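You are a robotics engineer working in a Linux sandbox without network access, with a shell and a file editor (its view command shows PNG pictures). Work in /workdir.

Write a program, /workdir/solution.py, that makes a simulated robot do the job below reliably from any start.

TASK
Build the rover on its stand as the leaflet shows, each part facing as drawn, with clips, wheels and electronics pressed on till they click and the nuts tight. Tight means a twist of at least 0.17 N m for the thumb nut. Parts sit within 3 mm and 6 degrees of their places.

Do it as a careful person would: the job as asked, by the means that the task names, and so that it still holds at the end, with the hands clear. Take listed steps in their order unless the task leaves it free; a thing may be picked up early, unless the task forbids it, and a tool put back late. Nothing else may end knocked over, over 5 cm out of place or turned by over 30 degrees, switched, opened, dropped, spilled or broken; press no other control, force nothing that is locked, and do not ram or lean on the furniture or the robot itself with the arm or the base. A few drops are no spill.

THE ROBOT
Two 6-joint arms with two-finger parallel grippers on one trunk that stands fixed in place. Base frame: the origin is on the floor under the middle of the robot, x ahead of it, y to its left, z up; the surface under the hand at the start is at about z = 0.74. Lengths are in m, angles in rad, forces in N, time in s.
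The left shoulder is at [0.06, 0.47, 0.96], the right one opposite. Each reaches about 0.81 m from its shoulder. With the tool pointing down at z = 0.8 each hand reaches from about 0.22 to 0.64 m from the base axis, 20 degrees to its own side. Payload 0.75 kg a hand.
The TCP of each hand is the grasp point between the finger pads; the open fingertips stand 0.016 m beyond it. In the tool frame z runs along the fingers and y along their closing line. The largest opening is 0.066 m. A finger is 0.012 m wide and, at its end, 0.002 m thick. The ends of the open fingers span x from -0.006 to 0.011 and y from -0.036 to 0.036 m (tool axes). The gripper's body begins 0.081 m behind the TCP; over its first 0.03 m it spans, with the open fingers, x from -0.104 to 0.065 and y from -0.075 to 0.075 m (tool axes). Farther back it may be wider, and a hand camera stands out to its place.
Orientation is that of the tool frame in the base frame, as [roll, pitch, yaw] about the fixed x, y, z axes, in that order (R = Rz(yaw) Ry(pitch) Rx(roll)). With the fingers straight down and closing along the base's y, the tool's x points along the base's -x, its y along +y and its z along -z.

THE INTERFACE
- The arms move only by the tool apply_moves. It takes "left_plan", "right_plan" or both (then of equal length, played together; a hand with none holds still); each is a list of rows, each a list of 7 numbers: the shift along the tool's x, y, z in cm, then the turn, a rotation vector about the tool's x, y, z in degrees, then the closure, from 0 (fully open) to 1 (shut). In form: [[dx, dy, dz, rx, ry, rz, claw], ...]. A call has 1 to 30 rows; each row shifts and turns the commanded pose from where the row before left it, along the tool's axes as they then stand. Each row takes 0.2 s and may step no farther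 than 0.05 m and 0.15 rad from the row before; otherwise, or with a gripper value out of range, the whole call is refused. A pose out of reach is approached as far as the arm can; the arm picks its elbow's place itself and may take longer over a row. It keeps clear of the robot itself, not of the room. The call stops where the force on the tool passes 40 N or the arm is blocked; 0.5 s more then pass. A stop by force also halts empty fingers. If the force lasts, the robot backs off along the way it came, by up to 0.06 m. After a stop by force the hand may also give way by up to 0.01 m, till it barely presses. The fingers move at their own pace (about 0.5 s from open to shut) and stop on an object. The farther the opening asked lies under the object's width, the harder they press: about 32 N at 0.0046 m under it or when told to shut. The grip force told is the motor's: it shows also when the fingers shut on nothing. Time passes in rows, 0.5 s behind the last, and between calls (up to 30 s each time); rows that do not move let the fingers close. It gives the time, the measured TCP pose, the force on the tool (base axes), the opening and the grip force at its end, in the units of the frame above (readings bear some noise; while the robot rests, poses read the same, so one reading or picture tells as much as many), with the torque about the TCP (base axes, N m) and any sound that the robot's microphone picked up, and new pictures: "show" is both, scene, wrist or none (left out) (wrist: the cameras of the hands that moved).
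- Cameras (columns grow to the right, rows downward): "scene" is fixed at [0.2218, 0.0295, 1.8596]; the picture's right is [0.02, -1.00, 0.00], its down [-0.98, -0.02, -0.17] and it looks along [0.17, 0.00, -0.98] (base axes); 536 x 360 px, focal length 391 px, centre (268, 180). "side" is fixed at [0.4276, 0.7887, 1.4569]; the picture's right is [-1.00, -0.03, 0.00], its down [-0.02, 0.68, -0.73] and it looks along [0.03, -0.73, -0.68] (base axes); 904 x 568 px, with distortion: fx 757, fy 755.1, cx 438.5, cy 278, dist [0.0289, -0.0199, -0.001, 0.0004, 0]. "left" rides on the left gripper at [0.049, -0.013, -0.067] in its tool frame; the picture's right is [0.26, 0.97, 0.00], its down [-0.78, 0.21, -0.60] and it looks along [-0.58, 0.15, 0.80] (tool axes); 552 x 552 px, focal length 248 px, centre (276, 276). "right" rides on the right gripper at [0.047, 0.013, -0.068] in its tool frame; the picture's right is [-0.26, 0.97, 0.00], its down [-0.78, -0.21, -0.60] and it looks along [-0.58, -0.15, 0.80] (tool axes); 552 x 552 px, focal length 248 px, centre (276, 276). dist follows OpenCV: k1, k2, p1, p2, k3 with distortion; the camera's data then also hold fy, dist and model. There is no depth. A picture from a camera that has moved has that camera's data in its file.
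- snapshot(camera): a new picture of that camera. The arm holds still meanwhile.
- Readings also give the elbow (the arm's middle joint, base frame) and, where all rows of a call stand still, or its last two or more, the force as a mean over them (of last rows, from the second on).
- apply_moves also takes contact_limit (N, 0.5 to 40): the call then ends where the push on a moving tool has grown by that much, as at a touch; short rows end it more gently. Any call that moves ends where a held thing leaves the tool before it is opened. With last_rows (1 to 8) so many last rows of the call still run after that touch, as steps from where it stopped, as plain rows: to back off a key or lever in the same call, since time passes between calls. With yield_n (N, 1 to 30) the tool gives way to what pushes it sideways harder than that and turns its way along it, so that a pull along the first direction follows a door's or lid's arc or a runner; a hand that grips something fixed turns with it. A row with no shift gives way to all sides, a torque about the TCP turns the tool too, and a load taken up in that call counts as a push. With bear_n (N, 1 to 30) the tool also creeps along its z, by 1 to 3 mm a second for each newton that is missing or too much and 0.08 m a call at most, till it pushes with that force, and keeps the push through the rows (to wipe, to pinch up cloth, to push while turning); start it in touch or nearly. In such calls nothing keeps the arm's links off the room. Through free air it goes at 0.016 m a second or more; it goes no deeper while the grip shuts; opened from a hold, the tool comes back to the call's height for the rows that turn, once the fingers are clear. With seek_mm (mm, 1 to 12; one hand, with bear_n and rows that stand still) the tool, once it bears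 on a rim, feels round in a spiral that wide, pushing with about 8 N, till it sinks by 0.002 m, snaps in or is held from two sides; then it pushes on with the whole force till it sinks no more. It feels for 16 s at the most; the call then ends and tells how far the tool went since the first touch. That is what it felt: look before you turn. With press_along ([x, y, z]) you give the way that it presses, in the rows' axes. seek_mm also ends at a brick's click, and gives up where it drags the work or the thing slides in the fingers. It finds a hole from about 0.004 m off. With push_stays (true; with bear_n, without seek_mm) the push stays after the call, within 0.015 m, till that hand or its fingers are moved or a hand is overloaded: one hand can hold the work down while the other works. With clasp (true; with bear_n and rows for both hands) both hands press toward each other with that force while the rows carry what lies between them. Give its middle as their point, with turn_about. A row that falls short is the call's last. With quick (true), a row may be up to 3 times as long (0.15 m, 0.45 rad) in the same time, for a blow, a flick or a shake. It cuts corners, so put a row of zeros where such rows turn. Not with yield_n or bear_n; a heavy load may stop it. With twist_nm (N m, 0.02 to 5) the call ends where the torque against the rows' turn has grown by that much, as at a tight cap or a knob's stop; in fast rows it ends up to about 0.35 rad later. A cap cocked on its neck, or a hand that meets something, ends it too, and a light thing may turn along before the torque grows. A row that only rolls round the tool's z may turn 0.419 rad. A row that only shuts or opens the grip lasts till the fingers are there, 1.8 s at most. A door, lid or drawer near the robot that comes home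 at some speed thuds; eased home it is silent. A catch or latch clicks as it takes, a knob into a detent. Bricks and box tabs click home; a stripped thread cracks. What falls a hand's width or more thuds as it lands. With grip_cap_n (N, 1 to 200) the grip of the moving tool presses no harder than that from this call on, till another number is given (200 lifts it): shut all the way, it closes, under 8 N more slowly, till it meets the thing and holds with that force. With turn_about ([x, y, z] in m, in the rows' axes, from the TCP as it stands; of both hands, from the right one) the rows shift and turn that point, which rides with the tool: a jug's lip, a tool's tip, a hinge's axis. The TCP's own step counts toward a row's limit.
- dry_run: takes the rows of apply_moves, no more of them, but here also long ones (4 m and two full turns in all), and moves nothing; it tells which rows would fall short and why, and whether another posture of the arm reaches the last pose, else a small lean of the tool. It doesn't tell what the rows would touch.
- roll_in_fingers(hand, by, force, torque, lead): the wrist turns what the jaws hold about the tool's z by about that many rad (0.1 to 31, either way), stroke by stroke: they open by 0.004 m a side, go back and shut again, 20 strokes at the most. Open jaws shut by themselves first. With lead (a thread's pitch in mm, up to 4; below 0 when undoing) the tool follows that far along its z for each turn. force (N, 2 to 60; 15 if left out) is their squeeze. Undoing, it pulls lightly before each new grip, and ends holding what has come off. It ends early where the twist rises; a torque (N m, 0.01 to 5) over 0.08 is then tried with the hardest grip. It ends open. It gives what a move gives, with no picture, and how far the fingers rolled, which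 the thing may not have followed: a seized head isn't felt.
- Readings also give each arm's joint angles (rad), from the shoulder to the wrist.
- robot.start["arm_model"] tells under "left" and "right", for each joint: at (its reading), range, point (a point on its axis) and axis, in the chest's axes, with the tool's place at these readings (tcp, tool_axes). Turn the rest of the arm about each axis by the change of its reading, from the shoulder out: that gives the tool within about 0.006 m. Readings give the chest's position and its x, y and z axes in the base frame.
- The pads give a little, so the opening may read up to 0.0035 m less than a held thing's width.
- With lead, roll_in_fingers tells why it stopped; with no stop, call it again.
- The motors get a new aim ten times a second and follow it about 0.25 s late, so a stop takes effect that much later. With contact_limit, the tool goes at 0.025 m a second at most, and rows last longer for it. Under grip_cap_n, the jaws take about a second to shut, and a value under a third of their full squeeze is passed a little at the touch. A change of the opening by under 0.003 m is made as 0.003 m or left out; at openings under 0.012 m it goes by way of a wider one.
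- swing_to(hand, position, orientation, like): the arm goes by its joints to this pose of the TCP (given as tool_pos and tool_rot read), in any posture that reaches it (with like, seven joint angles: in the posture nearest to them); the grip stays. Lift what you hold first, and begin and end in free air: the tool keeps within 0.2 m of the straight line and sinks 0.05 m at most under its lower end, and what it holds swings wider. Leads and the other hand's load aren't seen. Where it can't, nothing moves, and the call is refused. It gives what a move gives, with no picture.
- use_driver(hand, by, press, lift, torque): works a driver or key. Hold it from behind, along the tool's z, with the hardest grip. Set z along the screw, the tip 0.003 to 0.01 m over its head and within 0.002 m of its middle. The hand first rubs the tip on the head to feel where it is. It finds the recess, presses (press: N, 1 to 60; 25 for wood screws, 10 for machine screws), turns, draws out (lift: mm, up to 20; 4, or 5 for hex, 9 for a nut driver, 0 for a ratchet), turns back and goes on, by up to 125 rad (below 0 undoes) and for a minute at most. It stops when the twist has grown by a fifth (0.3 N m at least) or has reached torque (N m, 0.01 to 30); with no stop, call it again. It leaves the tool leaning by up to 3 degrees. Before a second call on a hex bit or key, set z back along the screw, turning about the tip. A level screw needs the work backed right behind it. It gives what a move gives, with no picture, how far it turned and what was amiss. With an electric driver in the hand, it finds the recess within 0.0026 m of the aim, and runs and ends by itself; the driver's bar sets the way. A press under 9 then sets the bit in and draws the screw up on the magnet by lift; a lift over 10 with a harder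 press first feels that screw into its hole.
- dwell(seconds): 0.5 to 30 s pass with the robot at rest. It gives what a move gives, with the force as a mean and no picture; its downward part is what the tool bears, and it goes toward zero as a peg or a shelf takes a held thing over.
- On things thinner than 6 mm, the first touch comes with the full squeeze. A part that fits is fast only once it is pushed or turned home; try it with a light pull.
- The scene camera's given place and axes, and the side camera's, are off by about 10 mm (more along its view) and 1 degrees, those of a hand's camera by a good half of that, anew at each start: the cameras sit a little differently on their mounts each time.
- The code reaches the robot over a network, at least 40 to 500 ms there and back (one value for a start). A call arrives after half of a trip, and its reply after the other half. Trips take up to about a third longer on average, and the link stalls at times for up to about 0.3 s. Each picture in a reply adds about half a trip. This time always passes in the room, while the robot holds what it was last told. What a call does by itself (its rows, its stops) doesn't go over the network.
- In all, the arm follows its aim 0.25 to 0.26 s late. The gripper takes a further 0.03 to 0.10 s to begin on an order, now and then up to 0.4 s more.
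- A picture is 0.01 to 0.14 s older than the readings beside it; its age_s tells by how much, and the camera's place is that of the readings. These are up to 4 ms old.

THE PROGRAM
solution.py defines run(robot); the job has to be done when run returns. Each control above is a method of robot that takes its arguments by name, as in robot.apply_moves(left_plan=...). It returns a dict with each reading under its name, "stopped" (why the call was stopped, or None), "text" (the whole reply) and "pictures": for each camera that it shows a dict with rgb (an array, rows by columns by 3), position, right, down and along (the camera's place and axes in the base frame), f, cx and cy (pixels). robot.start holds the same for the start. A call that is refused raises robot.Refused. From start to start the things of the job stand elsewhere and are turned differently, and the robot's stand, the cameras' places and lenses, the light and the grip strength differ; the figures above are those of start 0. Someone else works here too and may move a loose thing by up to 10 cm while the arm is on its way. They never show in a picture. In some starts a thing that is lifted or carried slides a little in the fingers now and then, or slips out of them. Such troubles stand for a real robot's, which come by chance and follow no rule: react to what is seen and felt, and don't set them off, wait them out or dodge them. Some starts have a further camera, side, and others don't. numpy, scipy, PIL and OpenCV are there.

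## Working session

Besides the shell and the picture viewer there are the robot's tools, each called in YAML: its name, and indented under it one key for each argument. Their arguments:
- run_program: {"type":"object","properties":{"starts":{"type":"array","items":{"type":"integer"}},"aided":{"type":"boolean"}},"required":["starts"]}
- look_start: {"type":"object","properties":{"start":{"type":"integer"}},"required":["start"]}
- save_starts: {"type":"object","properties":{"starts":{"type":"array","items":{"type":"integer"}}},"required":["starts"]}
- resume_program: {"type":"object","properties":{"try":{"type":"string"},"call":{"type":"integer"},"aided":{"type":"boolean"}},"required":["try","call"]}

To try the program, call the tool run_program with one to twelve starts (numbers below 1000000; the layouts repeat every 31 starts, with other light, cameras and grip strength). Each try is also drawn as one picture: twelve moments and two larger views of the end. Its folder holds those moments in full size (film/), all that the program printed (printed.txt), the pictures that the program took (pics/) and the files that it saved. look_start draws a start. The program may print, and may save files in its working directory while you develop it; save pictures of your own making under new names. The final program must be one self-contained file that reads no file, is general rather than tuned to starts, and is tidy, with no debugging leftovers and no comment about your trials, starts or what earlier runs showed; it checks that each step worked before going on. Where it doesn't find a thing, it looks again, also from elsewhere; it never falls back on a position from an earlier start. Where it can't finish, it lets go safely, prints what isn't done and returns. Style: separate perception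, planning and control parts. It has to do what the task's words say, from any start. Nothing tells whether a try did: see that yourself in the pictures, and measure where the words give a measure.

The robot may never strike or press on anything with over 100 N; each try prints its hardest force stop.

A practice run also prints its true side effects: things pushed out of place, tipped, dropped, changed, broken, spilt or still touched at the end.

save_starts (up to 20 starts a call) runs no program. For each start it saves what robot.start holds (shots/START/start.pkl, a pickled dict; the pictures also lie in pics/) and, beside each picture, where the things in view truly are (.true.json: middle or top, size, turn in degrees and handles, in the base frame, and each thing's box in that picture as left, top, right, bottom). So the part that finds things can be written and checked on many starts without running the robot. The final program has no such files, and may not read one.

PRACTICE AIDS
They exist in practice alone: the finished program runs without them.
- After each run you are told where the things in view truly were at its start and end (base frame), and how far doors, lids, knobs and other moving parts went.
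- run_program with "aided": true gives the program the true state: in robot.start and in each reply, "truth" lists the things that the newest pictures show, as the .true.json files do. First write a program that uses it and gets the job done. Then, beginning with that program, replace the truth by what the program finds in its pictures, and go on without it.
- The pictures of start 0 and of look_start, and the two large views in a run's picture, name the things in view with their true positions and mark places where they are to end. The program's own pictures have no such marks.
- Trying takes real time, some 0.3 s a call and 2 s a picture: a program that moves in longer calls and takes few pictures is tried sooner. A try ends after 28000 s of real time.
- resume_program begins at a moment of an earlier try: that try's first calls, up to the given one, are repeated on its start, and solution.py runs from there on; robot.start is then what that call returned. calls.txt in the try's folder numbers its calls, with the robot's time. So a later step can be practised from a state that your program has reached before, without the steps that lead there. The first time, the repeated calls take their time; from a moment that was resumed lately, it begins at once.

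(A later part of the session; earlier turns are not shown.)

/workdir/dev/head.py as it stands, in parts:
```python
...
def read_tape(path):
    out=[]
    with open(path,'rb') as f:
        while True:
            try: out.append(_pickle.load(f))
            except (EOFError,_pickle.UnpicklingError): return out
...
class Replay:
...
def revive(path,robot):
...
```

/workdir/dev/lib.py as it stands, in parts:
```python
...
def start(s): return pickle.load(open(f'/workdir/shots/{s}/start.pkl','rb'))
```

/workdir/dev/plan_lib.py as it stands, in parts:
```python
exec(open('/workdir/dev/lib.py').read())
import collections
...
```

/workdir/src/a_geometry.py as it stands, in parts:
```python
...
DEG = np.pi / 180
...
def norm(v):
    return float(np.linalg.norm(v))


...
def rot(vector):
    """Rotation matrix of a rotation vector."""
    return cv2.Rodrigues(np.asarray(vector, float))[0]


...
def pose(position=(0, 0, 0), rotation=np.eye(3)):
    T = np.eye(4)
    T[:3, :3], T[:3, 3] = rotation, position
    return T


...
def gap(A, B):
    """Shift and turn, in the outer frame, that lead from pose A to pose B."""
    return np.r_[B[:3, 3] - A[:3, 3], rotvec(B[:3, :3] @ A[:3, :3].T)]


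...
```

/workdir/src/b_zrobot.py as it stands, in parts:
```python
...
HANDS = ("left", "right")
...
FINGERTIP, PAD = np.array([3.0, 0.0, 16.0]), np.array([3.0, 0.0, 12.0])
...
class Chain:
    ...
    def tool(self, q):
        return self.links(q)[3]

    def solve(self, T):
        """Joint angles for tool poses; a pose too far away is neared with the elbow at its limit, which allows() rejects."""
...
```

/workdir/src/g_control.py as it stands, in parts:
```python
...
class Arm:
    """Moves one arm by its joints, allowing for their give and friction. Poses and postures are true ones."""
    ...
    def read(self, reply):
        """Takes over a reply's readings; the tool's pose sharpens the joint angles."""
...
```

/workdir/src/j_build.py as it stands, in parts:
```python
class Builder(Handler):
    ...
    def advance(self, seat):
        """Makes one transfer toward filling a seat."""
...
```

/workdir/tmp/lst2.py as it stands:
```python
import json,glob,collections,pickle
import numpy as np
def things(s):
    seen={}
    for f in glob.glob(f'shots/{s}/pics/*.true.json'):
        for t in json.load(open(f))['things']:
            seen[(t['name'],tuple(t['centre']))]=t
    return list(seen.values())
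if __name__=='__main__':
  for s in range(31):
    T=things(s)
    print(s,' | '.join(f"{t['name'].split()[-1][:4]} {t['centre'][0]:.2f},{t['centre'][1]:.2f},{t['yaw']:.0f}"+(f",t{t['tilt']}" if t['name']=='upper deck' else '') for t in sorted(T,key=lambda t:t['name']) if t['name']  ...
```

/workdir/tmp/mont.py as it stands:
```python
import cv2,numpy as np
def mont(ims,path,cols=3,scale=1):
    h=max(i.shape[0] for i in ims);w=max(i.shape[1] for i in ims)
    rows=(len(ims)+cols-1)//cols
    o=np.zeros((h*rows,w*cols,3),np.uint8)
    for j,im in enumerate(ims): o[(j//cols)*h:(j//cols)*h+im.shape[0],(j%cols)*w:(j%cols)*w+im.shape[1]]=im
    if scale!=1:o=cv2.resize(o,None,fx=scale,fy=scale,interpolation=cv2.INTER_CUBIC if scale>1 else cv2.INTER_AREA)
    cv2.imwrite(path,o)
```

View /workdir/tmp/a.png

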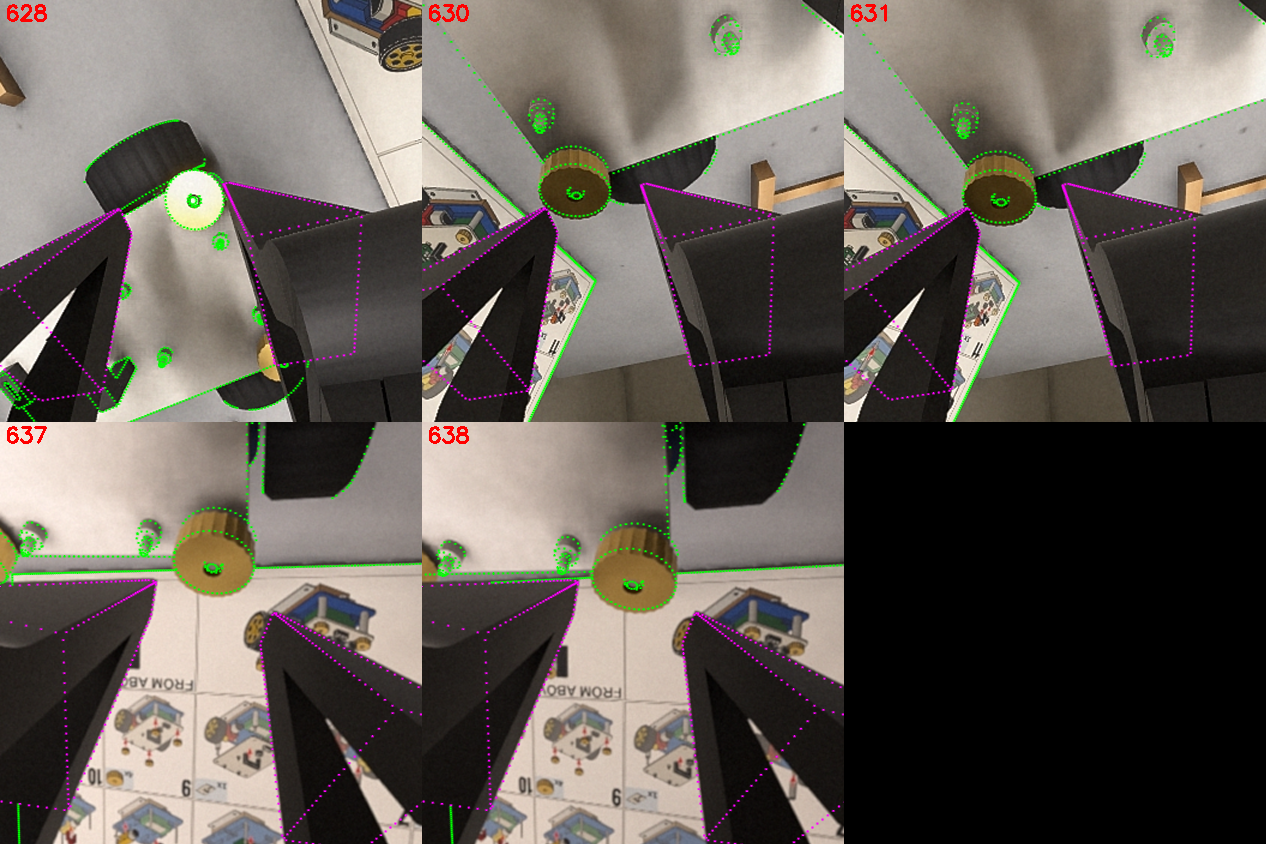

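```bash
cd /workdir && cat src/b_zrobot.py | sed -n 1,118p; cat dev/lib.py | head -30; cat > tmp/d1.py <<'E'
exec(open('/workdir/dev/lib.py').read())
run='runs/034_start23'
rb=Replay(run,628);st=revive(run+'/state628.pkl',rb)
old=Arm.follow
def follow(s,path,still=0,push=None,**o):
    r=old(s,path,still,push,**o)
    print(_CALLS[0],'aim-reading',(s.aim-s.reading)*1000,'cmd-aim',(s.command-s.aim)*1000,'miss',gap(s.chain.tool(s.reading)@pose(PAD),s.chain.tool(s.aim)@pose(PAD))[:3],s.reading);return r
Arm.follow=follow
try: st.advance(st.seats[14])
except BaseException as e: print(repr(e))
E
python3 tmp/d1.py | grep -v observe | cut -c1-250
```

```text
# ======================================================================================
# Model of the robot
# ======================================================================================

HANDS = ("left", "right")
OPENING = 66.0
FINGERTIP, PAD = np.array([3.0, 0.0, 16.0]), np.array([3.0, 0.0, 12.0])


def turns(axis, angles):
    """Rotations about one coordinate axis."""
    R = np.zeros(np.shape(angles) + (3, 3))
    i, j = (axis + 1) % 3, (axis + 2) % 3
    R[..., axis, axis], R[..., i, i], R[..., j, j] = 1, np.cos(angles), np.cos(angles)
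    R[..., j, i], R[..., i, j] = np.sin(angles), -np.sin(angles)
    return R


class Chain:
    """Kinematics of one arm: waist, shoulder, elbow and a wrist of three joints. Works on batches."""

    AXES = (2, 1, 1, 2, 1, 2)
    LINKS = np.array([(0, 0, 0), (59.6, 0, 300), (0, 0, 300), (0, 0, 0), (0, 0, 0), (0, 0, 200)])
    LOW = np.array([-2.0, -1.7, 0.4, -2.95, 0.25, -2.97])
    HIGH = np.array([2.0, 1.205, 2.9, 2.95, 2.13, 2.97])
    MASSES = {1: (0.8, (20, 0, 200)), 2: (0.75, (0, 0, 170)), 5: (0.75, (-20, 0, 90))}

    def __init__(self, shoulder):
        self.shoulder = np.array(shoulder, float)

    def links(self, q):
        """A point on each joint's axis, the axes, the weight's torque about them (N m) and the tool's pose."""
        q = np.asarray(q, float)
        R, p = np.broadcast_to(np.eye(3), q.shape[:-1] + (3, 3)), np.broadcast_to(self.shoulder, q.shape[:-1] + (3,))
        origins, axes, torque = np.zeros(q.shape + (3,)), np.zeros(q.shape + (3,)), np.zeros(q.shape)
        for j, axis in enumerate(self.AXES):
            origins[..., j, :], axes[..., j, :] = p, R[..., axis]
            R = R @ turns(axis, q[..., j])
            if j in self.MASSES:
                mass, centre = self.MASSES[j]
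                lever = (p + R @ np.array(centre, float))[..., None, :] - origins
                torque += 0.00981 * mass * (axes[..., 1] * lever[..., 0] - axes[..., 0] * lever[..., 1])
            p = p + R @ self.LINKS[j]
        T = np.zeros(q.shape[:-1] + (4, 4))
        T[..., :3, :3], T[..., :3, 3], T[..., 3, 3] = R, p, 1
        return origins, axes, torque, T

    def tool(self, q):
        return self.links(q)[3]

    def solve(self, T):
        """Joint angles for tool poses; a pose too far away is neared with the elbow at its limit, which allows() rejects."""
        wrist = T[..., :3, 3] - self.LINKS[5, 2] * T[..., :3, 2] - self.shoulder
        upper, fore, crank = norm(self.LINKS[1]), self.LINKS[2, 2], np.arctan2(self.LINKS[1, 0], self.LINKS[1, 2])
        bend = np.arccos(np.clip(((wrist ** 2).sum(-1) - upper ** 2 - fore ** 2) / (2 * upper * fore), -1, 1))
        bend = np.maximum(bend, self.LOW[2] - crank - 1e-6)
        waist, elbow = np.arctan2(wrist[..., 1], wrist[..., 0]), bend + crank
        shoulder = (np.arctan2(np.hypot(wrist[..., 0], wrist[..., 1]), wrist[..., 2]) - crank
                    - np.arctan2(fore * np.sin(bend), upper + fore * np.cos(bend)))
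        M = turns(1, -shoulder - elbow) @ turns(2, -waist) @ T[..., :3, :3]
        return np.stack([waist, shoulder, elbow, np.arctan2(M[..., 1, 2], M[..., 0, 2]),
                         np.arccos(np.clip(M[..., 2, 2], -1, 1)), np.arctan2(M[..., 2, 1], -M[..., 2, 0])], -1)

    def allows(self, q):
        return ((q > self.LOW) & (q < self.HIGH)).all(-1)

    def strain(self, q):
        """How awkward postures are: close to a limit, stretched or with the wrist nearly straight."""
        room = np.minimum(q - self.LOW, self.HIGH - q)
        cost = (np.clip(1 - room / [0.2, 0.15, 0.35, 0.5, 0.4, 0.2], 0, 1) ** 2).sum(-1) + 0.1 * np.abs(q[..., 3])
        return np.where(self.allows(q), cost, np.inf)


def finger_pieces(opening, margin=0.0):
    """The tapering ends of both fingers, in the tool's frame."""
    wider = margin * np.array([-1, 1])
    return [(np.vstack([box((-2, 8) + wider, k * (opening / 2 + np.array([0.15, 1.75]) + wider), (16 + margin,)),
                        box((-18.6, 17.7) + 2 * wider, k * (opening / 2 + np.array([4.5, 22.2]) + 2 * wider), (-32,))]),
             "black") for k in SIDES]


def finger_root_pieces(opening):
    levels = [((-18.6, 17.7), (4.5, 22.2), -32), ((-25, 28), (5, 25), -41), ((-28, 28), (6, 25), -55),
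              ((-20, 20), (3, 25), -73)]
    return [(np.vstack([box(x, k * (opening / 2 + np.array(y)), (z,)) for x, y, z in levels]), "black") for k in SIDES]


def finger_shape(opening, margin=0.0):
    return Shape(finger_pieces(opening, margin), 1.5)


def finger_root_shape(opening):
    return Shape(finger_root_pieces(opening), 50)


@functools.lru_cache(maxsize=None)
def gripper_shape(hand, opening):
    """Fingers, rail, motor, wrist, the housing behind and the camera in front."""
    camera = -15 if hand == "left" else 15
    body = [box((-24, 24), (-78, 78), (-102, -70)), box((-38, 30), (-30, 30), (-225, -100)),
            np.vstack([box((-109,), (-26, 26), (-120, -86)), box((-36,), (-26, 26), (-145, -100))]),
            np.vstack([box((43, 70), (camera - 15, camera + 15), (-95, -64)),
                       box((22,), (camera - 7, camera + 7), (-90, -76))])]
    return Shape(finger_pieces(opening) + finger_root_pieces(opening) + [(corners, "black") for corners in body], 5)


@functools.lru_cache(maxsize=None)
def limb_shape():
    """Upper arm or forearm, from the joint at its root, in short lengths."""
    return Shape([(rod(42, (z, z + 40), sides=8), "black") for z in range(-20, 280, 40)], 50)


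def trunk_shape():
    """The platform that carries the arms, and their feet."""
    feet = [(rod(105, (800, 990), (60, 470 * k)), "black") for k in SIDES]
    return Shape(feet + [(box((-100, 182), (-680, 680), (760, 845)), "black")], 20)
import sys,pickle,json,os,time,glob
sys.path[:0]=['/workdir/tmp']
for f in sorted(glob.glob('/workdir/src/*.py')): exec(compile(open(f).read(),f,'exec'))
exec(compile(open('/workdir/dev/head.py').read(),'head','exec'))
from mont import mont
from lst2 import things as truth
np.set_printoptions(precision=2,suppress=True,linewidth=200)
def overlay(p,outs,sc=2,size=None,pad=25,label=''):
    uv=np.vstack([p.project(o.points()) for o in outs]+[np.zeros((0,2))])
    if not len(uv): uv=np.array([[200,200],[300,300.]])
    c=(uv.min(0)+uv.max(0))/2;half=np.ptp(uv,axis=0).max()/2+pad
    if size: sc=size/(2*half)
    M=np.array([[sc,0,-(c[0]-half)*sc],[0,sc,-(c[1]-half)*sc]])
    im=cv2.warpAffine(p.rgb[...,::-1].copy(),M,(int(2*half*sc+.5),)*2,flags=cv2.INTER_CUBIC)
    for o in outs:
        if not len(o.index):continue
        t=o.misses(0.9)[1]
        for q,tt in zip(p.project(o.points())@M[:,:2].T+M[:,2],t):
            cv2.circle(im,tuple((q*16).astype(int)),10,(0,255,0) if tt>0.3 else (0,0,255),-1,cv2.LINE_AA,4)
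    cv2.putText(im,'%s %s'%(label,' '.join('%.2f'%o.quality() for o in outs[:4])),(5,20),0,0.6,(0,255,255),2)
    return im
def start(s): return pickle.load(open(f'/workdir/shots/{s}/start.pkl','rb'))
[628 0s cpu1] stroke 1.27 ('right', 10, 20)
[629 1558s cpu1] opening 32 31.9 0.1
630 aim-reading [ -8.22  21.8  -53.08  -4.33  29.9    0.63] cmd-aim [ -2.   -10.46  -3.69   1.    -1.99  -2.  ] miss [ 6.32 -1.83  3.12] [ 0.74  0.98  0.66  0.27  1.26 -0.84]
631 aim-reading [ -8.    20.96 -40.74  -2.26  20.38  -6.01] cmd-aim [  2.   -10.48  -3.69   1.    -2.    -2.  ] miss [ 5.65 -1.9  -0.12] [ 0.74  0.98  0.66  0.27  1.24 -0.84]
632 aim-reading [-10.13  22.53 -30.5   -1.11  16.23  -8.18] cmd-aim [  2.   -10.48  -3.68   1.    -1.99  -2.  ] miss [ 5.4  -3.74 -4.46] [ 0.74  0.98  0.66  0.27  1.23 -0.84]
633 aim-reading [-17.    34.85 -35.57  -4.96  18.11  -6.55] cmd-aim [ -2.   -10.53 -11.15   1.    -1.97  -2.  ] miss [  8.51  -7.79 -10.82] [ 0.74  0.99  0.66  0.27  1.23 -0.85]
[633 1570s cpu1] regrip [ 5.02 -5.21 -7.87]
[634 1572s cpu1] opening 0 0.0 21.6
Trouble('the thumb nut is not properly between the fingers')
```

```bash
cd /workdir && python3 - <<'E'
exec(open('/workdir/dev/lib.py').read())
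s=start(0);print([(j['range']) for j in s['arm_model']['right']['joints']] if 'joints' in s['arm_model']['right'] else s['arm_model']['right'])
for n,name,k,r in read_tape('runs/034_start23/tape.pkl'):
    if 609<=n<=641 and name!='start': print(n,r['right_joint angles'] if n<635 else r['left_joint angles'])
    if n==630: print(r['text'][:700])
lo=[]
for d in sorted(glob.glob('runs/02[1-9]*')+glob.glob('runs/03*')):
    if not os.path.exists(d+'/tape.pkl'): continue
    for n,name,k,r in read_tape(d+'/tape.pkl'):
        for h in HANDS:
            if h+'_joint angles' in r and h+'_plan' in k: lo.append((r[h+'_joint angles'][3],d[5:],n,h))
print(sorted(lo)[:25])
E
```

```text
{'at': [1.07809, 0.42307, 0.0, 0.98506, -0.0014, 1.74882, 1.07512], 'range': [[-3.05433, 3.05433], [-1.81514, 1.22173], [0.0, 0.0], [0.03491, 3.10669], [-3.05433, 3.05433], [-1.8326, 2.19911], [-3.05433, 3.05433]], 'point': [[0.06, -0.47, -0.0481], [0.06, -0.47, 0.0], [0.06, -0.47, 0.0], [0.144, -0.3136, 0.2491], [0.2373, -0.1398, 0.2815], [0.284, -0.0528, 0.2977], [0.2834, -0.0543, 0.1929]], 'axis': [[0.0, 0.0, 1.0], [-0.881, 0.473, 0.0], [0.0, 0.0, 0.0], [-0.881, 0.473, 0.0], [0.4668, 0.8694, 0.162], [-0.8809, 0.4732, -0.0013], [-0.0061, -0.0141, -0.9999]], 'slides': [False, False, False, False, False, False, False], 'tcp': [0.2829, -0.0556, 0.098], 'tool_axes': [[-1.0, -0.0019, 0.0053], [-0.002, 0.9999, -0.0141], [-0.0053, -0.0141, -0.9999]]}
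609 [0.681, 0.897, 0.0, 0.735, 0.093, 1.471, -1.0]
610 [0.257, 0.71, 0.0, 1.438, -0.188, 0.7, -2.672]
611 [0.257, 0.757, 0.0, 1.443, -0.201, 0.649, -2.655]
612 [0.257, 0.778, 0.0, 1.424, -0.204, 0.644, -2.662]
613 [0.255, 0.794, 0.0, 1.41, -0.204, 0.641, -2.663]
614 [0.255, 0.801, 0.0, 1.405, -0.211, 0.639, -2.653]
615 [0.253, 0.803, 0.0, 1.405, -0.206, 0.635, -2.653]
616 [0.253, 0.745, 0.0, 1.403, -0.182, 0.693, -2.679]
617 [0.66, 0.86, 0.0, 0.656, 0.138, 1.344, 1.59]
618 [0.747, 0.904, 0.0, 0.75, 0.22, 1.213, 2.463]
619 [0.745, 0.909, 0.0, 0.773, 0.225, 1.183, 2.45]
620 [0.738, 0.922, 0.0, 0.764, 0.227, 1.183, 2.45]
621 [0.738, 0.922, 0.0, 0.764, 0.222, 1.173, 2.449]
622 [0.738, 0.927, 0.0, 0.764, 0.223, 1.171, 2.447]
623 [0.737, 0.941, 0.0, 0.775, 0.223, 1.155, 2.44]
624 [0.737, 0.941, 0.0, 0.785, 0.227, 1.136, 2.429]
625 [0.737, 0.941, 0.0, 0.785, 0.227, 1.134, 2.429]
626 [0.737, 0.93, 0.0, 0.808, 0.23, 1.114, 2.433]
627 [0.742, 0.93, 0.0, 0.819, 0.227, 1.114, 2.438]
628 [0.742, 0.901, 0.0, 0.763, 0.216, 1.197, 2.461]
629 [0.742, 0.901, 0.0, 0.744, 0.215, 1.211, 2.463]
630 [0.735, 0.977, 0.0, 0.66, 0.267, 1.258, -0.843]
time_s: 1565.0
left_tool_pos: [0.255, 0.5419, 1.0188]
left_tool_rot: [-3.127, 0.026, -2.726]
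left_ft_force: [0.8, 0.0, -0.2]
left_mean force: [0.03, -0.04, -0.01]
left_torque: [-0.02, -0.01, 0.0]
left_width: 0.0227
left_gripper_force: 0.0
left_joint angles: [-0.365, -0.515, 0.0, 2.192, 0.012, 1.438, 0.047]
left_elbow: [-0.0299, 0.4361, 1.2498]
right_tool_pos: [0.4939, -0.0095, 0.8714]
right_tool_rot: [3.14, 0.361, -1.614]
right_ft_force: [2.3, 2.8, 3.1]
right_mean force: [1.83, 2.15, 2.88]
right_torque: [-0.22, 0.11, 0.02]
right_width: 0.0319
right_gripper_force: 0.0
right_joint angles: [0.735, 0.977, 0.0, 0.66, 0.267, 1.258, -0.843]
right_elbow: [0.2691, -0.281, 1.0779]
right joints allow a
631 [0.737, 0.984, 0.0, 0.663, 0.265, 1.243, -0.843]
632 [0.738, 0.984, 0.0, 0.665, 0.265, 1.234, -0.845]
633 [0.738, 0.988, 0.0, 0.66, 0.269, 1.23, -0.855]
634 [0.738, 0.986, 0.0, 0.668, 0.276, 1.211, -0.859]
635 [-0.365, -0.515, 0.0, 2.192, 0.012, 1.436, 0.047]
636 [-0.365, -0.515, 0.0, 2.194, 0.012, 1.435, 0.047]
637 [0.901, 0.85, 0.0, 0.929, -0.318, 0.953, 0.738]
638 [0.895, 0.852, 0.0, 0.955, -0.311, 0.911, 0.703]
639 [0.894, 0.855, 0.0, 0.963, -0.309, 0.899, 0.703]
640 [0.894, 0.869, 0.0, 0.963, -0.305, 0.883, 0.698]
641 [0.895, 0.869, 0.0, 0.963, -0.307, 0.881, 0.7]
[(0.387, '021_start13', 38, 'left'), (0.387, '026_start23', 420, 'right'), (0.436, '025_start23', 366, 'left'), (0.447, '030_start23', 456, 'right'), (0.545, '021_start11', 65, 'left'), (0.593, '031_start23', 610, 'right'), (0.62, '023_start23', 287, 'left'), (0.628, '025_start23', 342, 'left'), (0.637, '030_start23', 457, 'right'), (0.646, '021_start11', 35, 'left'), (0.649, '030_start23', 458, 'right'), (0.649, '030_start23', 602, 'right'), (0.656, '034_start23', 617, 'right'), (0.658, '030_start23', 502, 'right'), (0.658, '030_start23', 513, 'right'), (0.66, '030_start23', 535, 'right'), (0.66, '030_start23',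 557, 'right'), (0.66, '034_start23', 630, 'right'), (0.66, '034_start23', 633, 'right'), (0.661, '030_start23', 590, 'right'), (0.663, '025_start23', 343, 'left'), (0.663, '030_start23', 491, 'right'), (0.663, '034_start23', 631, 'right'), (0.665, '034_start23', 632, 'right'), (0.667, '030_start23', 459, 'right')]
```

```bash
cd /workdir && python3 - <<'E'
exec(open('/workdir/dev/lib.py').read())
for n,name,k,r in read_tape('runs/034_start23/tape.pkl'):
    if n in(617,630,631,633): print(n,r['text'][r['text'].index('right_elbow'):][:500])
for d,ns in (('026_start23',(419,420,421)),('025_start23',(365,366,367)),('030_start23',(455,456,457,458,459,502)),('021_start13',(38,))):
  for n,name,k,r in read_tape(f'runs/{d}/tape.pkl'):
    if n in ns:
        h='left' if 'left_plan' in k else 'right';print(d,n,r[h+'_joint angles'],r['text'][r['text'].index('right_elbow')+40:][:300].replace('\n',' | '))
E
```

```text
617 right_elbow: [0.27, -0.307, 1.11]
right joints allow a turn about the tool's z of: [1.396, -4.538]
chest position: [0.0002, 0.0001, 0.96]
chest axes: [[1.0, 0.0, 0.0], [0.0, 1.0, 0.0], [0.0, 0.0, 1.0]]
630 right_elbow: [0.2691, -0.281, 1.0779]
right joints allow a turn about the tool's z of: [3.84, -2.094]
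chest position: [0.0002, 0.0001, 0.96]
chest axes: [[1.0, 0.0, 0.0], [0.0, 1.0, 0.0], [0.0, 0.0, 1.0]]
631 right_elbow: [0.2699, -0.2798, 1.0771]
right joints allow a turn about the tool's z of: [3.84, -2.094]
chest position: [0.0001, 0.0001, 0.96]
chest axes: [[1.0, 0.0, 0.0001], [0.0, 1.0, 0.0], [-0.0001, 0.0, 1.0]]
633 right_elbow: [0.2692, -0.2789, 1.075]
right joints allow a turn about the tool's z of: [3.84, -2.094]
chest position: [0.0, 0.0001, 0.96]
chest axes: [[1.0, 0.0, 0.0002], [0.0, 1.0, 0.0], [-0.0002, 0.0, 1.0]]
026_start23 419 [0.881, 0.714, 0.0, 1.005, -0.042, 1.389, -2.321] ght joints allow a turn about the tool's z of: [5.236, -0.698] | chest position: [0.0002, 0.0001, 0.96] | chest axes: [[1.0, 0.0, 0.0], [0.0, 1.0, 0.0], [0.0, 0.0, 1.0]]
026_start23 420 [0.948, 1.08, 0.0, 0.387, -0.051, 1.758, -2.281] ight joints allow a turn about the tool's z of: [5.236, -0.698] | chest position: [0.0, 0.0002, 0.96] | chest axes: [[1.0, 0.0, 0.0002], [0.0, 1.0, -0.0001], [-0.0002, 0.0001, 1.0]]
026_start23 421 [0.857, 0.759, 0.0, 0.908, 0.014, 1.478, -2.36] ght joints allow a turn about the tool's z of: [5.411, -0.698] | chest position: [0.0002, 0.0001, 0.96] | chest axes: [[1.0, 0.0, 0.0], [0.0, 1.0, 0.0], [0.0, 0.0, 1.0]]
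025_start23 365 [0.525, 1.025, 0.0, 0.761, 0.284, 1.59, 0.934] eft joints allow a turn about the tool's z of: [3.84, -2.094] | chest position: [0.0002, 0.0001, 0.96] | chest axes: [[1.0, 0.0, 0.0], [0.0, 1.0, 0.0], [0.0, 0.0, 1.0]]
025_start23 366 [1.023, 0.909, 0.0, 0.436, -0.04, 1.604, -2.171] eft joints allow a turn about the tool's z of: [0.873, -5.236] | chest position: [0.0002, 0.0001, 0.96] | chest axes: [[1.0, 0.0, 0.0], [0.0, 1.0, 0.0], [0.0, 0.0, 1.0]]
025_start23 367 [1.121, 0.813, 0.0, 0.836, -0.117, 1.19, -2.716] eft joints allow a turn about the tool's z of: [0.349, -5.76] | chest position: [0.0002, 0.0001, 0.96] | chest axes: [[1.0, 0.0, 0.0], [0.0, 1.0, 0.0], [0.0, 0.0, 1.0]]
030_start23 455 [0.675, 0.836, 0.0, 0.822, 0.08, 1.408, 2.428] ht joints allow a turn about the tool's z of: [0.524, -5.411] | chest position: [0.0002, 0.0001, 0.96] | chest axes: [[1.0, 0.0, 0.0], [0.0, 1.0, 0.0], [0.0, 0.0, 1.0]]
030_start23 456 [0.67, 0.99, 0.0, 0.447, 0.11, 1.723, -1.641] t joints allow a turn about the tool's z of: [4.712, -1.396] | chest position: [0.0002, 0.0001, 0.96] | chest axes: [[1.0, 0.0, 0.0], [0.0, 1.0, 0.0], [0.0, 0.0, 1.0]]
030_start23 457 [0.668, 0.967, 0.0, 0.637, 0.112, 1.557, -1.693] ight joints allow a turn about the tool's z of: [4.712, -1.222] | chest position: [0.0002, 0.0001, 0.96] | chest axes: [[1.0, 0.0, 0.0], [0.0, 1.0, 0.0], [0.0, 0.0, 1.0]]
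030_start23 458 [0.67, 0.974, 0.0, 0.649, 0.108, 1.534, -1.709] ight joints allow a turn about the tool's z of: [4.712, -1.222] | chest position: [0.0002, 0.0001, 0.96] | chest axes: [[1.0, 0.0, 0.0], [0.0, 1.0, 0.0], [0.0, 0.0, 1.0]]
030_start23 459 [0.67, 0.972, 0.0, 0.667, 0.11, 1.52, -1.714] ght joints allow a turn about the tool's z of: [4.712, -1.222] | chest position: [0.0002, 0.0001, 0.96] | chest axes: [[1.0, 0.0, 0.0], [0.0, 1.0, 0.0], [0.0, 0.0, 1.0]]
030_start23 502 [0.674, 0.969, 0.0, 0.658, 0.105, 1.531, -1.714] ght joints allow a turn about the tool's z of: [4.712, -1.222] | chest position: [0.0002, 0.0001, 0.96] | chest axes: [[1.0, 0.0, 0.0], [0.0, 1.0, 0.0], [0.0, 0.0, 1.0]]
021_start13 38 [0.452, 0.892, 0.0, 0.387, -0.173, 1.58, 0.761] ft joints allow a turn about the tool's z of: [3.665, -2.269] | chest position: [-0.0002, -0.0001, 0.9599] | chest axes: [[1.0, 0.0, 0.0], [0.0, 1.0, 0.0], [0.0, 0.0, 1.0]]
```

```bash
cd /workdir && cat > tmp/d1.py <<'E'
exec(open('/workdir/dev/lib.py').read())
# integrate the rows of a tape from a state's command; print cmd-reading
run,c0,c1=sys.argv[1],int(sys.argv[2]),int(sys.argv[3]);src=sys.argv[4]
st=revive(src,None)
cmd={a.hand:a.chain.tool(a.command) for a in st.arms}
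for n,name,k,r in read_tape(run+'/tape.pkl'):
    if name!='apply_moves' or not c0<n<=c1: continue
    for a in st.arms:
        if a.hand+'_plan' in k:
            mn=9
            for row in k[a.hand+'_plan']:
                cmd[a.hand]=cmd[a.hand]@pose(np.array(row[:3])*10,rot(np.array(row[3:6])*DEG));mn=min(mn,a.chain.solve(cmd[a.hand])[2])
            a.read(r);q=a.chain.solve(cmd[a.hand])
            print(n,a.hand[0],len(k[a.hand+'_plan']),'min elbow %.2f'%mn,np.round((q-a.reading)*1000),np.round(a.reading,2),gap(a.chain.tool(a.reading),cmd[a.hand])[:3].round(1),r.get(a.hand+'_mean force'))
E
python3 tmp/d1.py runs/034_start23 608 642 runs/030_start23/state608.pkl | sed -E 's/  +/ /g'
```

```text
609 r 2 min elbow 0.65 [ -4. -7. -83. -3. 37. -9.] [ 0.68 0.9 0.74 0.09 1.47 -1. ] [ 9.7 3.8 29.6] [3.7, 2.7, -4.27]
610 r 25 min elbow 0.56 [ -5. -22. -40. 0. 15. -12.] [ 0.26 0.71 1.44 -0.19 0.7 -2.67] [14.4 0.7 23.8] [12.6, 3.78, -4.84]
611 r 9 min elbow 1.40 [ -5. 5. -41. 2. 14. -15.] [ 0.26 0.76 1.44 -0.2 0.65 -2.65] [11.3 -0.3 8.7] [0.02, 0.03, 3.6]
612 r 4 min elbow 1.37 [ -7. 6. -55. 5. 21. -16.] [ 0.26 0.78 1.42 -0.2 0.64 -2.66] [15. -0.3 12.3] [-8.98, -2.3, 3.42]
613 r 4 min elbow 1.36 [ -7. 6. -54. 5. 20. -15.] [ 0.25 0.79 1.41 -0.2 0.64 -2.66] [14.7 -0.3 12. ] [-8.04, -1.67, 3.41]
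614 r 3 min elbow 1.35 [ -8. 7. -53. 10. 15. -18.] [ 0.26 0.8 1.41 -0.21 0.64 -2.65] [14.9 -0. 11.1] [-9.44, -2.22, 3.3]
615 r 2 min elbow 1.35 [ -7. 8. -53. 5. 20. -17.] [ 0.25 0.8 1.41 -0.21 0.64 -2.65] [14.2 -0.5 10.7] [-5.87, -1.18, 2.78]
616 r 10 min elbow 1.35 [ -6. -23. -53. 2. 19. -13.] [ 0.25 0.74 1.4 -0.18 0.69 -2.68] [18.3 0.9 28.7] [2.4, 0.65, -6.71]
617 r 30 min elbow 0.58 [ -7. 21. -81. 2. 33. -1.] [0.66 0.86 0.66 0.14 1.34 1.59] [ 7.6 1.3 14.1] None
618 r 13 min elbow 0.40 [ -8. 6. -43. 1. 19. -12.] [0.75 0.9 0.75 0.22 1.21 2.46] [ 6.9 0.2 10.9] [-0.82, -1.09, 2.46]
619 r 5 min elbow 0.72 [-10. 5. -37. -4. 15. -2.] [0.74 0.91 0.77 0.23 1.18 2.45] [ 8.4 -1.5 9.3] [0.94, 1.19, 3.36]
620 r 4 min elbow 0.71 [ -9. 5. -51. -5. 18. -7.] [0.74 0.92 0.76 0.23 1.18 2.45] [ 9.7 0.4 13.9] [-13.19, -11.63, -0.48]
621 r 3 min elbow 0.70 [-10. 11. -60. -4. 25. -8.] [0.74 0.92 0.76 0.22 1.17 2.45] [10. 0.2 13. ] [-2.6, -2.47, 1.28]
622 r 3 min elbow 0.70 [-11. 11. -61. -2. 26. -9.] [0.74 0.93 0.76 0.22 1.17 2.45] [10.2 0.2 13.2] [-9.72, -9.05, 0.47]
623 r 6 min elbow 0.71 [-10. 6. -49. -0. 20. -9.] [0.74 0.94 0.77 0.22 1.16 2.44] [ 9.3 0.2 12.8] [-12.6, -11.42, -0.05]
624 r 5 min elbow 0.74 [-11. 4. -32. -2. 13. -5.] [0.74 0.94 0.79 0.23 1.14 2.43] [ 8.2 -1.8 7.9] [4.82, 4.55, 7.19]
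625 r 2 min elbow 0.75 [-11. 5. -33. -2. 14. -5.] [0.74 0.94 0.79 0.23 1.14 2.43] [ 8.2 -1.8 7.9] [6.18, 5.38, 7.42]
626 r 2 min elbow 0.78 [ -2. 0. -33. -4. 22. -6.] [0.74 0.93 0.81 0.23 1.11 2.43] [ 3.6 1.2 10. ] None
627 r 2 min elbow 0.78 [ -8. 1. -44. -0. 22. -10.] [0.74 0.93 0.82 0.23 1.11 2.44] [ 7.6 0.9 13.7] [6.23, 5.03, 2.63]
628 r 11 min elbow 0.69 [-10. -18. -69. -1. 34. -7.] [0.74 0.9 0.76 0.22 1.2 2.46] [10.6 1.4 33.7] [2.65, 2.6, -5.59]
629 r 2 min elbow 0.69 [-10. -17. -50. -1. 19. -9.] [0.74 0.9 0.74 0.22 1.21 2.46] [ 9.9 0.5 27.3] [0.72, 0.88, -4.74]
630 r 30 min elbow 0.40 [-10. 11. -57. -3. 28. -1.] [ 0.74 0.98 0.66 0.27 1.26 -0.84] [ 8.5 -1.3 11.2] [1.83, 2.15, 2.88]
631 r 4 min elbow 0.61 [ -6. 10. -44. -1. 18. -8.] [ 0.74 0.98 0.66 0.27 1.24 -0.84] [6.1 0.5 8. ] [-3.13, -3.42, 4.97]
632 r 4 min elbow 0.62 [ -8. 12. -34. -0. 14. -10.] [ 0.74 0.98 0.66 0.27 1.23 -0.84] [ 6. -1.3 3.7] [-0.31, -0.5, 7.7]
633 r 5 min elbow 0.61 [-19. 24. -47. -4. 16. -9.] [ 0.74 0.99 0.66 0.27 1.23 -0.85] [12.2 -5.9 -0. ] [-9.62, -7.75, 9.39]
634 r 2 min elbow 0.61 [-20. 26. -55. -10. 35. -4.] [ 0.74 0.99 0.67 0.28 1.21 -0.86] [11.7 -8.2 0.4] [3.14, 4.56, 10.71]
635 l 2 min elbow 2.20 [ -9. 3. 4. -1. -17. -7.] [ 0.37 -0.52 2.19 -0.01 1.44 -0.05] [ 3.2 -0.9 -1.5] [1.33, 0.82, 1.24]
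636 r 23 min elbow 0.51 [ 3. 12. -20. -3. -8. 5.] [-0.36 -0.53 2.23 0.03 1.42 -0.09] [ 6.4 -2.5 3.7] None
637 l 25 min elbow 0.83 [ -3. 3. -11. 2. -11. -2.] [-0.9 0.85 0.93 0.32 0.95 -0.74] [ 1.1 -4.8 2.9] [1.69, -1.75, 3.57]
638 l 4 min elbow 0.93 [ 3. 3. -10. -7. -11. 10.] [-0.9 0.85 0.95 0.31 0.91 -0.7 ] [ 2.7 -2.7 2.2] [1.46, -2.35, 3.45]
639 l 4 min elbow 0.95 [ 2. 4. -13. -1. -10. 1.] [-0.89 0.85 0.96 0.31 0.9 -0.7 ] [ 3.4 -3.2 3.1] [0.72, -1.8, 3.45]
640 l 4 min elbow 0.94 [ -3. 5. -23. 6. -7. -6.] [-0.89 0.87 0.96 0.3 0.88 -0.7 ] [ 3.1 -6. 6.1] [-6.6, 8.16, 1.57]
641 l 2 min elbow 0.94 [ -2. 5. -23. 3. -5. -4.] [-0.89 0.87 0.96 0.31 0.88 -0.7 ] [ 3.1 -5.5 6.2] [-4.8, 5.26, 2.49]
642 l 11 min elbow 0.62 [ 4. 19. -44. -5. 13. -1.] [-0.69 1.02 0.67 -0.47 1.18 1.03] [ 4.5 -2.3 3.3] [-13.07, 9.77, 2.2]
```

```bash
cd /workdir && python3 tmp/d1.py runs/030_start23 434 608 runs/026_start23/state434.pkl | sed -E 's/  +/ /g; s/min elbow//' | awk '{print}' | cut -d']' -f1,2 | awk 'NR<=28 || NR%9==0'; head -3 runs/030_start23/log.txt | cut -c1-200; grep -c . runs/030_start23/calls.txt; sed -n '435,460p' runs/030_start23/calls.txt | cut -c1-60 | awk '{print $3}' | uniq -c
```

```text
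435 r 2  1.03 [ 0. -39. -11. -3. 5. -1.] [ 0.89 0.71 1.04 -0.08 1.35 -2.3 
436 r 30  0.92 [ 2. -14. -3. -0. 2. 0.] [0.32 0.8 1.03 0.02 1.25 0.79
437 r 18  1.03 [ -2. -12. -6. 1. 5. 0.] [0. 0.86 1.09 0.07 1.12 2.55
438 r 9  1.09 [ 3. -9. -8. 1. 5. 3.] [0. 0.9 1.11 0.07 1.07 2.57
439 r 4  1.09 [ 3. -9. -19. 1. 7. 3.] [0. 0.91 1.11 0.07 1.06 2.57
440 r 4  1.09 [ 4. -11. -18. 1. 4. 2.] [0. 0.92 1.1 0.07 1.06 2.57
441 r 3  1.08 [ 5. -15. -10. 2. -2. 2.] [0. 0.93 1.09 0.07 1.05 2.57
442 r 2  1.08 [ 4. -15. -10. -2. 6. 2.] [0. 0.93 1.09 0.07 1.05 2.57
443 r 10  1.07 [ 3. -44. -17. 1. 7. -2.] [0. 0.88 1.09 0.07 1.1 2.57
444 r 17  0.66 [ 3. -9. -9. 0. 8. -3.] [0.68 0.85 0.82 0.08 1.42 2.43
445 r 5  0.82 [ -1. -13. -2. 1. 3. 0.] [0.68 0.85 0.85 0.08 1.39 2.42
446 r 3  0.85 [ 3. -14. -5. 2. 5. 0.] [0.68 0.85 0.86 0.08 1.38 2.42
447 r 3  0.85 [ 4. -13. -7. 2. 4. 0.] [0.68 0.85 0.86 0.08 1.37 2.42
448 r 3  0.86 [ 4. -14. -5. -1. 5. 1.] [0.68 0.86 0.86 0.08 1.37 2.42
449 r 6  0.86 [ 5. -12. -3. -1. 5. -0.] [0.68 0.86 0.88 0.08 1.34 2.42
450 r 5  0.88 [ 4. -10. -4. -2. 4. -1.] [0.68 0.87 0.89 0.08 1.33 2.42
451 r 2  0.88 [ 4. -10. -4. -2. 4. -1.] [0.68 0.87 0.89 0.08 1.33 2.42
452 r 2  0.88 [ 2. -10. -4. -1. 1. -0.] [0.68 0.87 0.89 0.08 1.33 2.42
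453 r 2  0.88 [ 2. -11. -6. 0. 7. 1.] [0.68 0.87 0.89 0.08 1.32 2.42
454 r 12  0.81 [ 4. -51. -1. -3. -5. -0.] [0.67 0.85 0.81 0.08 1.43 2.43
455 r 2  0.81 [ 4. -37. -16. -3. 12. -0.] [0.68 0.84 0.82 0.08 1.41 2.43
456 r 30  0.43 [ -0. -9. -21. 2. 10. -8.] [ 0.67 0.99 0.45 0.11 1.72 -1.64
457 r 6  0.42 [ 0. -44. -2. -0. 1. -6.] [ 0.67 0.97 0.64 0.11 1.56 -1.69
458 r 4  0.65 [ 3. -17. 7. 3. -4. -8.] [ 0.67 0.97 0.65 0.11 1.53 -1.71
459 r 4  0.67 [ 4. -49. 8. 1. -7. -6.] [ 0.67 0.97 0.67 0.11 1.52 -1.71
460 r 3  0.69 [ 4. -48. 14. 2. -9. -7.] [ 0.67 0.97 0.67 0.11 1.51 -1.71
461 r 2  0.69 [ 4. -42. -2. 2. 1. -6.] [ 0.67 0.96 0.69 0.11 1.5 -1.71
462 r 10  0.71 [ 5. -46. 14. 0. -12. 1.] [ 0.68 0.91 0.8 0.09 1.39 -1.02
470 r 3  0.65 [ 6. -4. -30. -1. 15. -5.] [ 0.67 0.96 0.68 0.11 1.51 -1.72
479 r 30  0.65 [ -1. -5. -27. -3. 11. -2.] [ 0.68 0.9 0.79 0.09 1.41 -1.02
488 r 8  0.67 [ 5. -4. -19. -1. 10. 6.] [ 0.72 0.97 0.69 -0.06 1.5 1.48
497 r 10  0.83 [ 4. -12. -17. -4. 5. 7.] [ 0.71 0.89 0.84 -0.02 1.34 0.43
506 r 10  0.68 [ 3. -37. -19. -5. 9. 4.] [ 0.68 0.91 0.81 0.09 1.38 -1.02
515 r 3  0.65 [ -1. -4. -32. -2. 10. 1.] [ 0.67 0.97 0.68 0.11 1.51 -1.72
524 r 10  0.63 [ 0. 6. -52. -4. 23. -1.] [ 0.67 0.96 0.68 0.11 1.52 -1.71
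533 r 2  0.66 [ 4. 0. -35. -4. 18. -3.] [ 0.72 0.97 0.7 -0.06 1.49 1.5 
542 r 8  0.76 [ 1. 2. -39. -6. 18. 2.] [ 0.72 0.91 0.79 -0.05 1.39 0.97
551 r 10  0.78 [ -1. -31. -34. -7. 16. 3.] [ 0.69 0.88 0.87 0.04 1.32 -0.3 
560 r 2  0.63 [ -5. 13. -62. -5. 32. -8.] [ 0.67 0.97 0.7 0.11 1.49 -1.72
569 r 4  0.62 [ -6. 9. -59. -3. 23. -10.] [ 0.67 0.97 0.69 0.11 1.51 -1.72
578 r 30  0.62 [ -9. 7. -54. 1. 21. -14.] [ 0.68 0.9 0.8 0.09 1.4 -1.01
587 r 8  0.63 [ -7. 22. -91. -3. 41. 2.] [ 0.73 0.96 0.72 -0.06 1.47 1.49
596 r 12  0.59 [ -9. 23. -85. -1. 37. -12.] [ 0.67 0.96 0.67 0.11 1.52 -1.71
605 r 2  0.61 [ -4. 24. -87. -3. 41. -2.] [ 0.67 0.97 0.7 0.11 1.49 -1.71
[434 0s cpu0] plan thumb nut 3.5 | r w24 [ 625. -453.  740.] tilt 5  | r w24 [501. -93. 830.] tilt 5 
[435 1074s cpu0] opening 35 34.5 0.1
[437 1085s cpu0] pinpoint thumb nut 0.89 1.3
608
     26 s
```

```bash
cd /workdir && cat > tmp/d2.py <<'E'
exec(open('/workdir/dev/lib.py').read())
st=revive('runs/026_start23/state434.pkl',None);a=st.arms[1]
rows=[(n,np.array(row)) for n,name,k,r in read_tape('runs/030_start23/tape.pkl') if name=='apply_moves' and n>434 for row in k.get('right_plan',[])]
def integ(f):
    T=a.chain.tool(a.command)
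    for n,row in rows:
        r=f(row.copy());T=T@pose(r[:3]*10,rot(r[3:6]*DEG))
    return T
T0=integ(lambda r:r);print(len(rows))
def drop(th):
    def f(r):
        if norm(r[:3])<th and norm(r[3:6])<1e-9+th*10: r[:6]=0
        return r
    return f
def drops(th):
    def f(r):
        if norm(r[:3])<th: r[:3]=0
        return r
    return f
for name,f in [('round2',lambda r:r.round(2)),('round3',lambda r:r.round(3)),('round1',lambda r:r.round(1))]+[(f'drop{t}',drop(t)) for t in (.001,.01,.02,.05)]+[(f'drops{t}',drops(t)) for t in (.001,.01,.02,.05,.1)]:
    print(name,gap(integ(f),T0)*[1,1,1,1000,1000,1000])
E
python3 tmp/d2.py
```

```text
1451
round2 [ 7.28 -0.94  0.35 -0.08 -4.76  0.41]
round3 [ 0.03  0.15 -0.02  0.12  0.04 -0.16]
round1 [ -30.22   -8.48  -23.62 -195.26  152.16    1.59]
drop0.001 [0. 0. 0. 0. 0. 0.]
drop0.01 [0. 0. 0. 0. 0. 0.]
drop0.02 [0. 0. 0. 0. 0. 0.]
drop0.05 [0. 0. 0. 0. 0. 0.]
drops0.001 [0. 0. 0. 0. 0. 0.]
drops0.01 [0. 0. 0. 0. 0. 0.]
drops0.02 [ 0.02  0.37 -2.06  0.    0.    0.  ]
drops0.05 [-13.09 -10.61  -5.53   0.     0.     0.  ]
drops0.1 [ -9.06 -20.6    5.68   0.     0.     0.  ]
```

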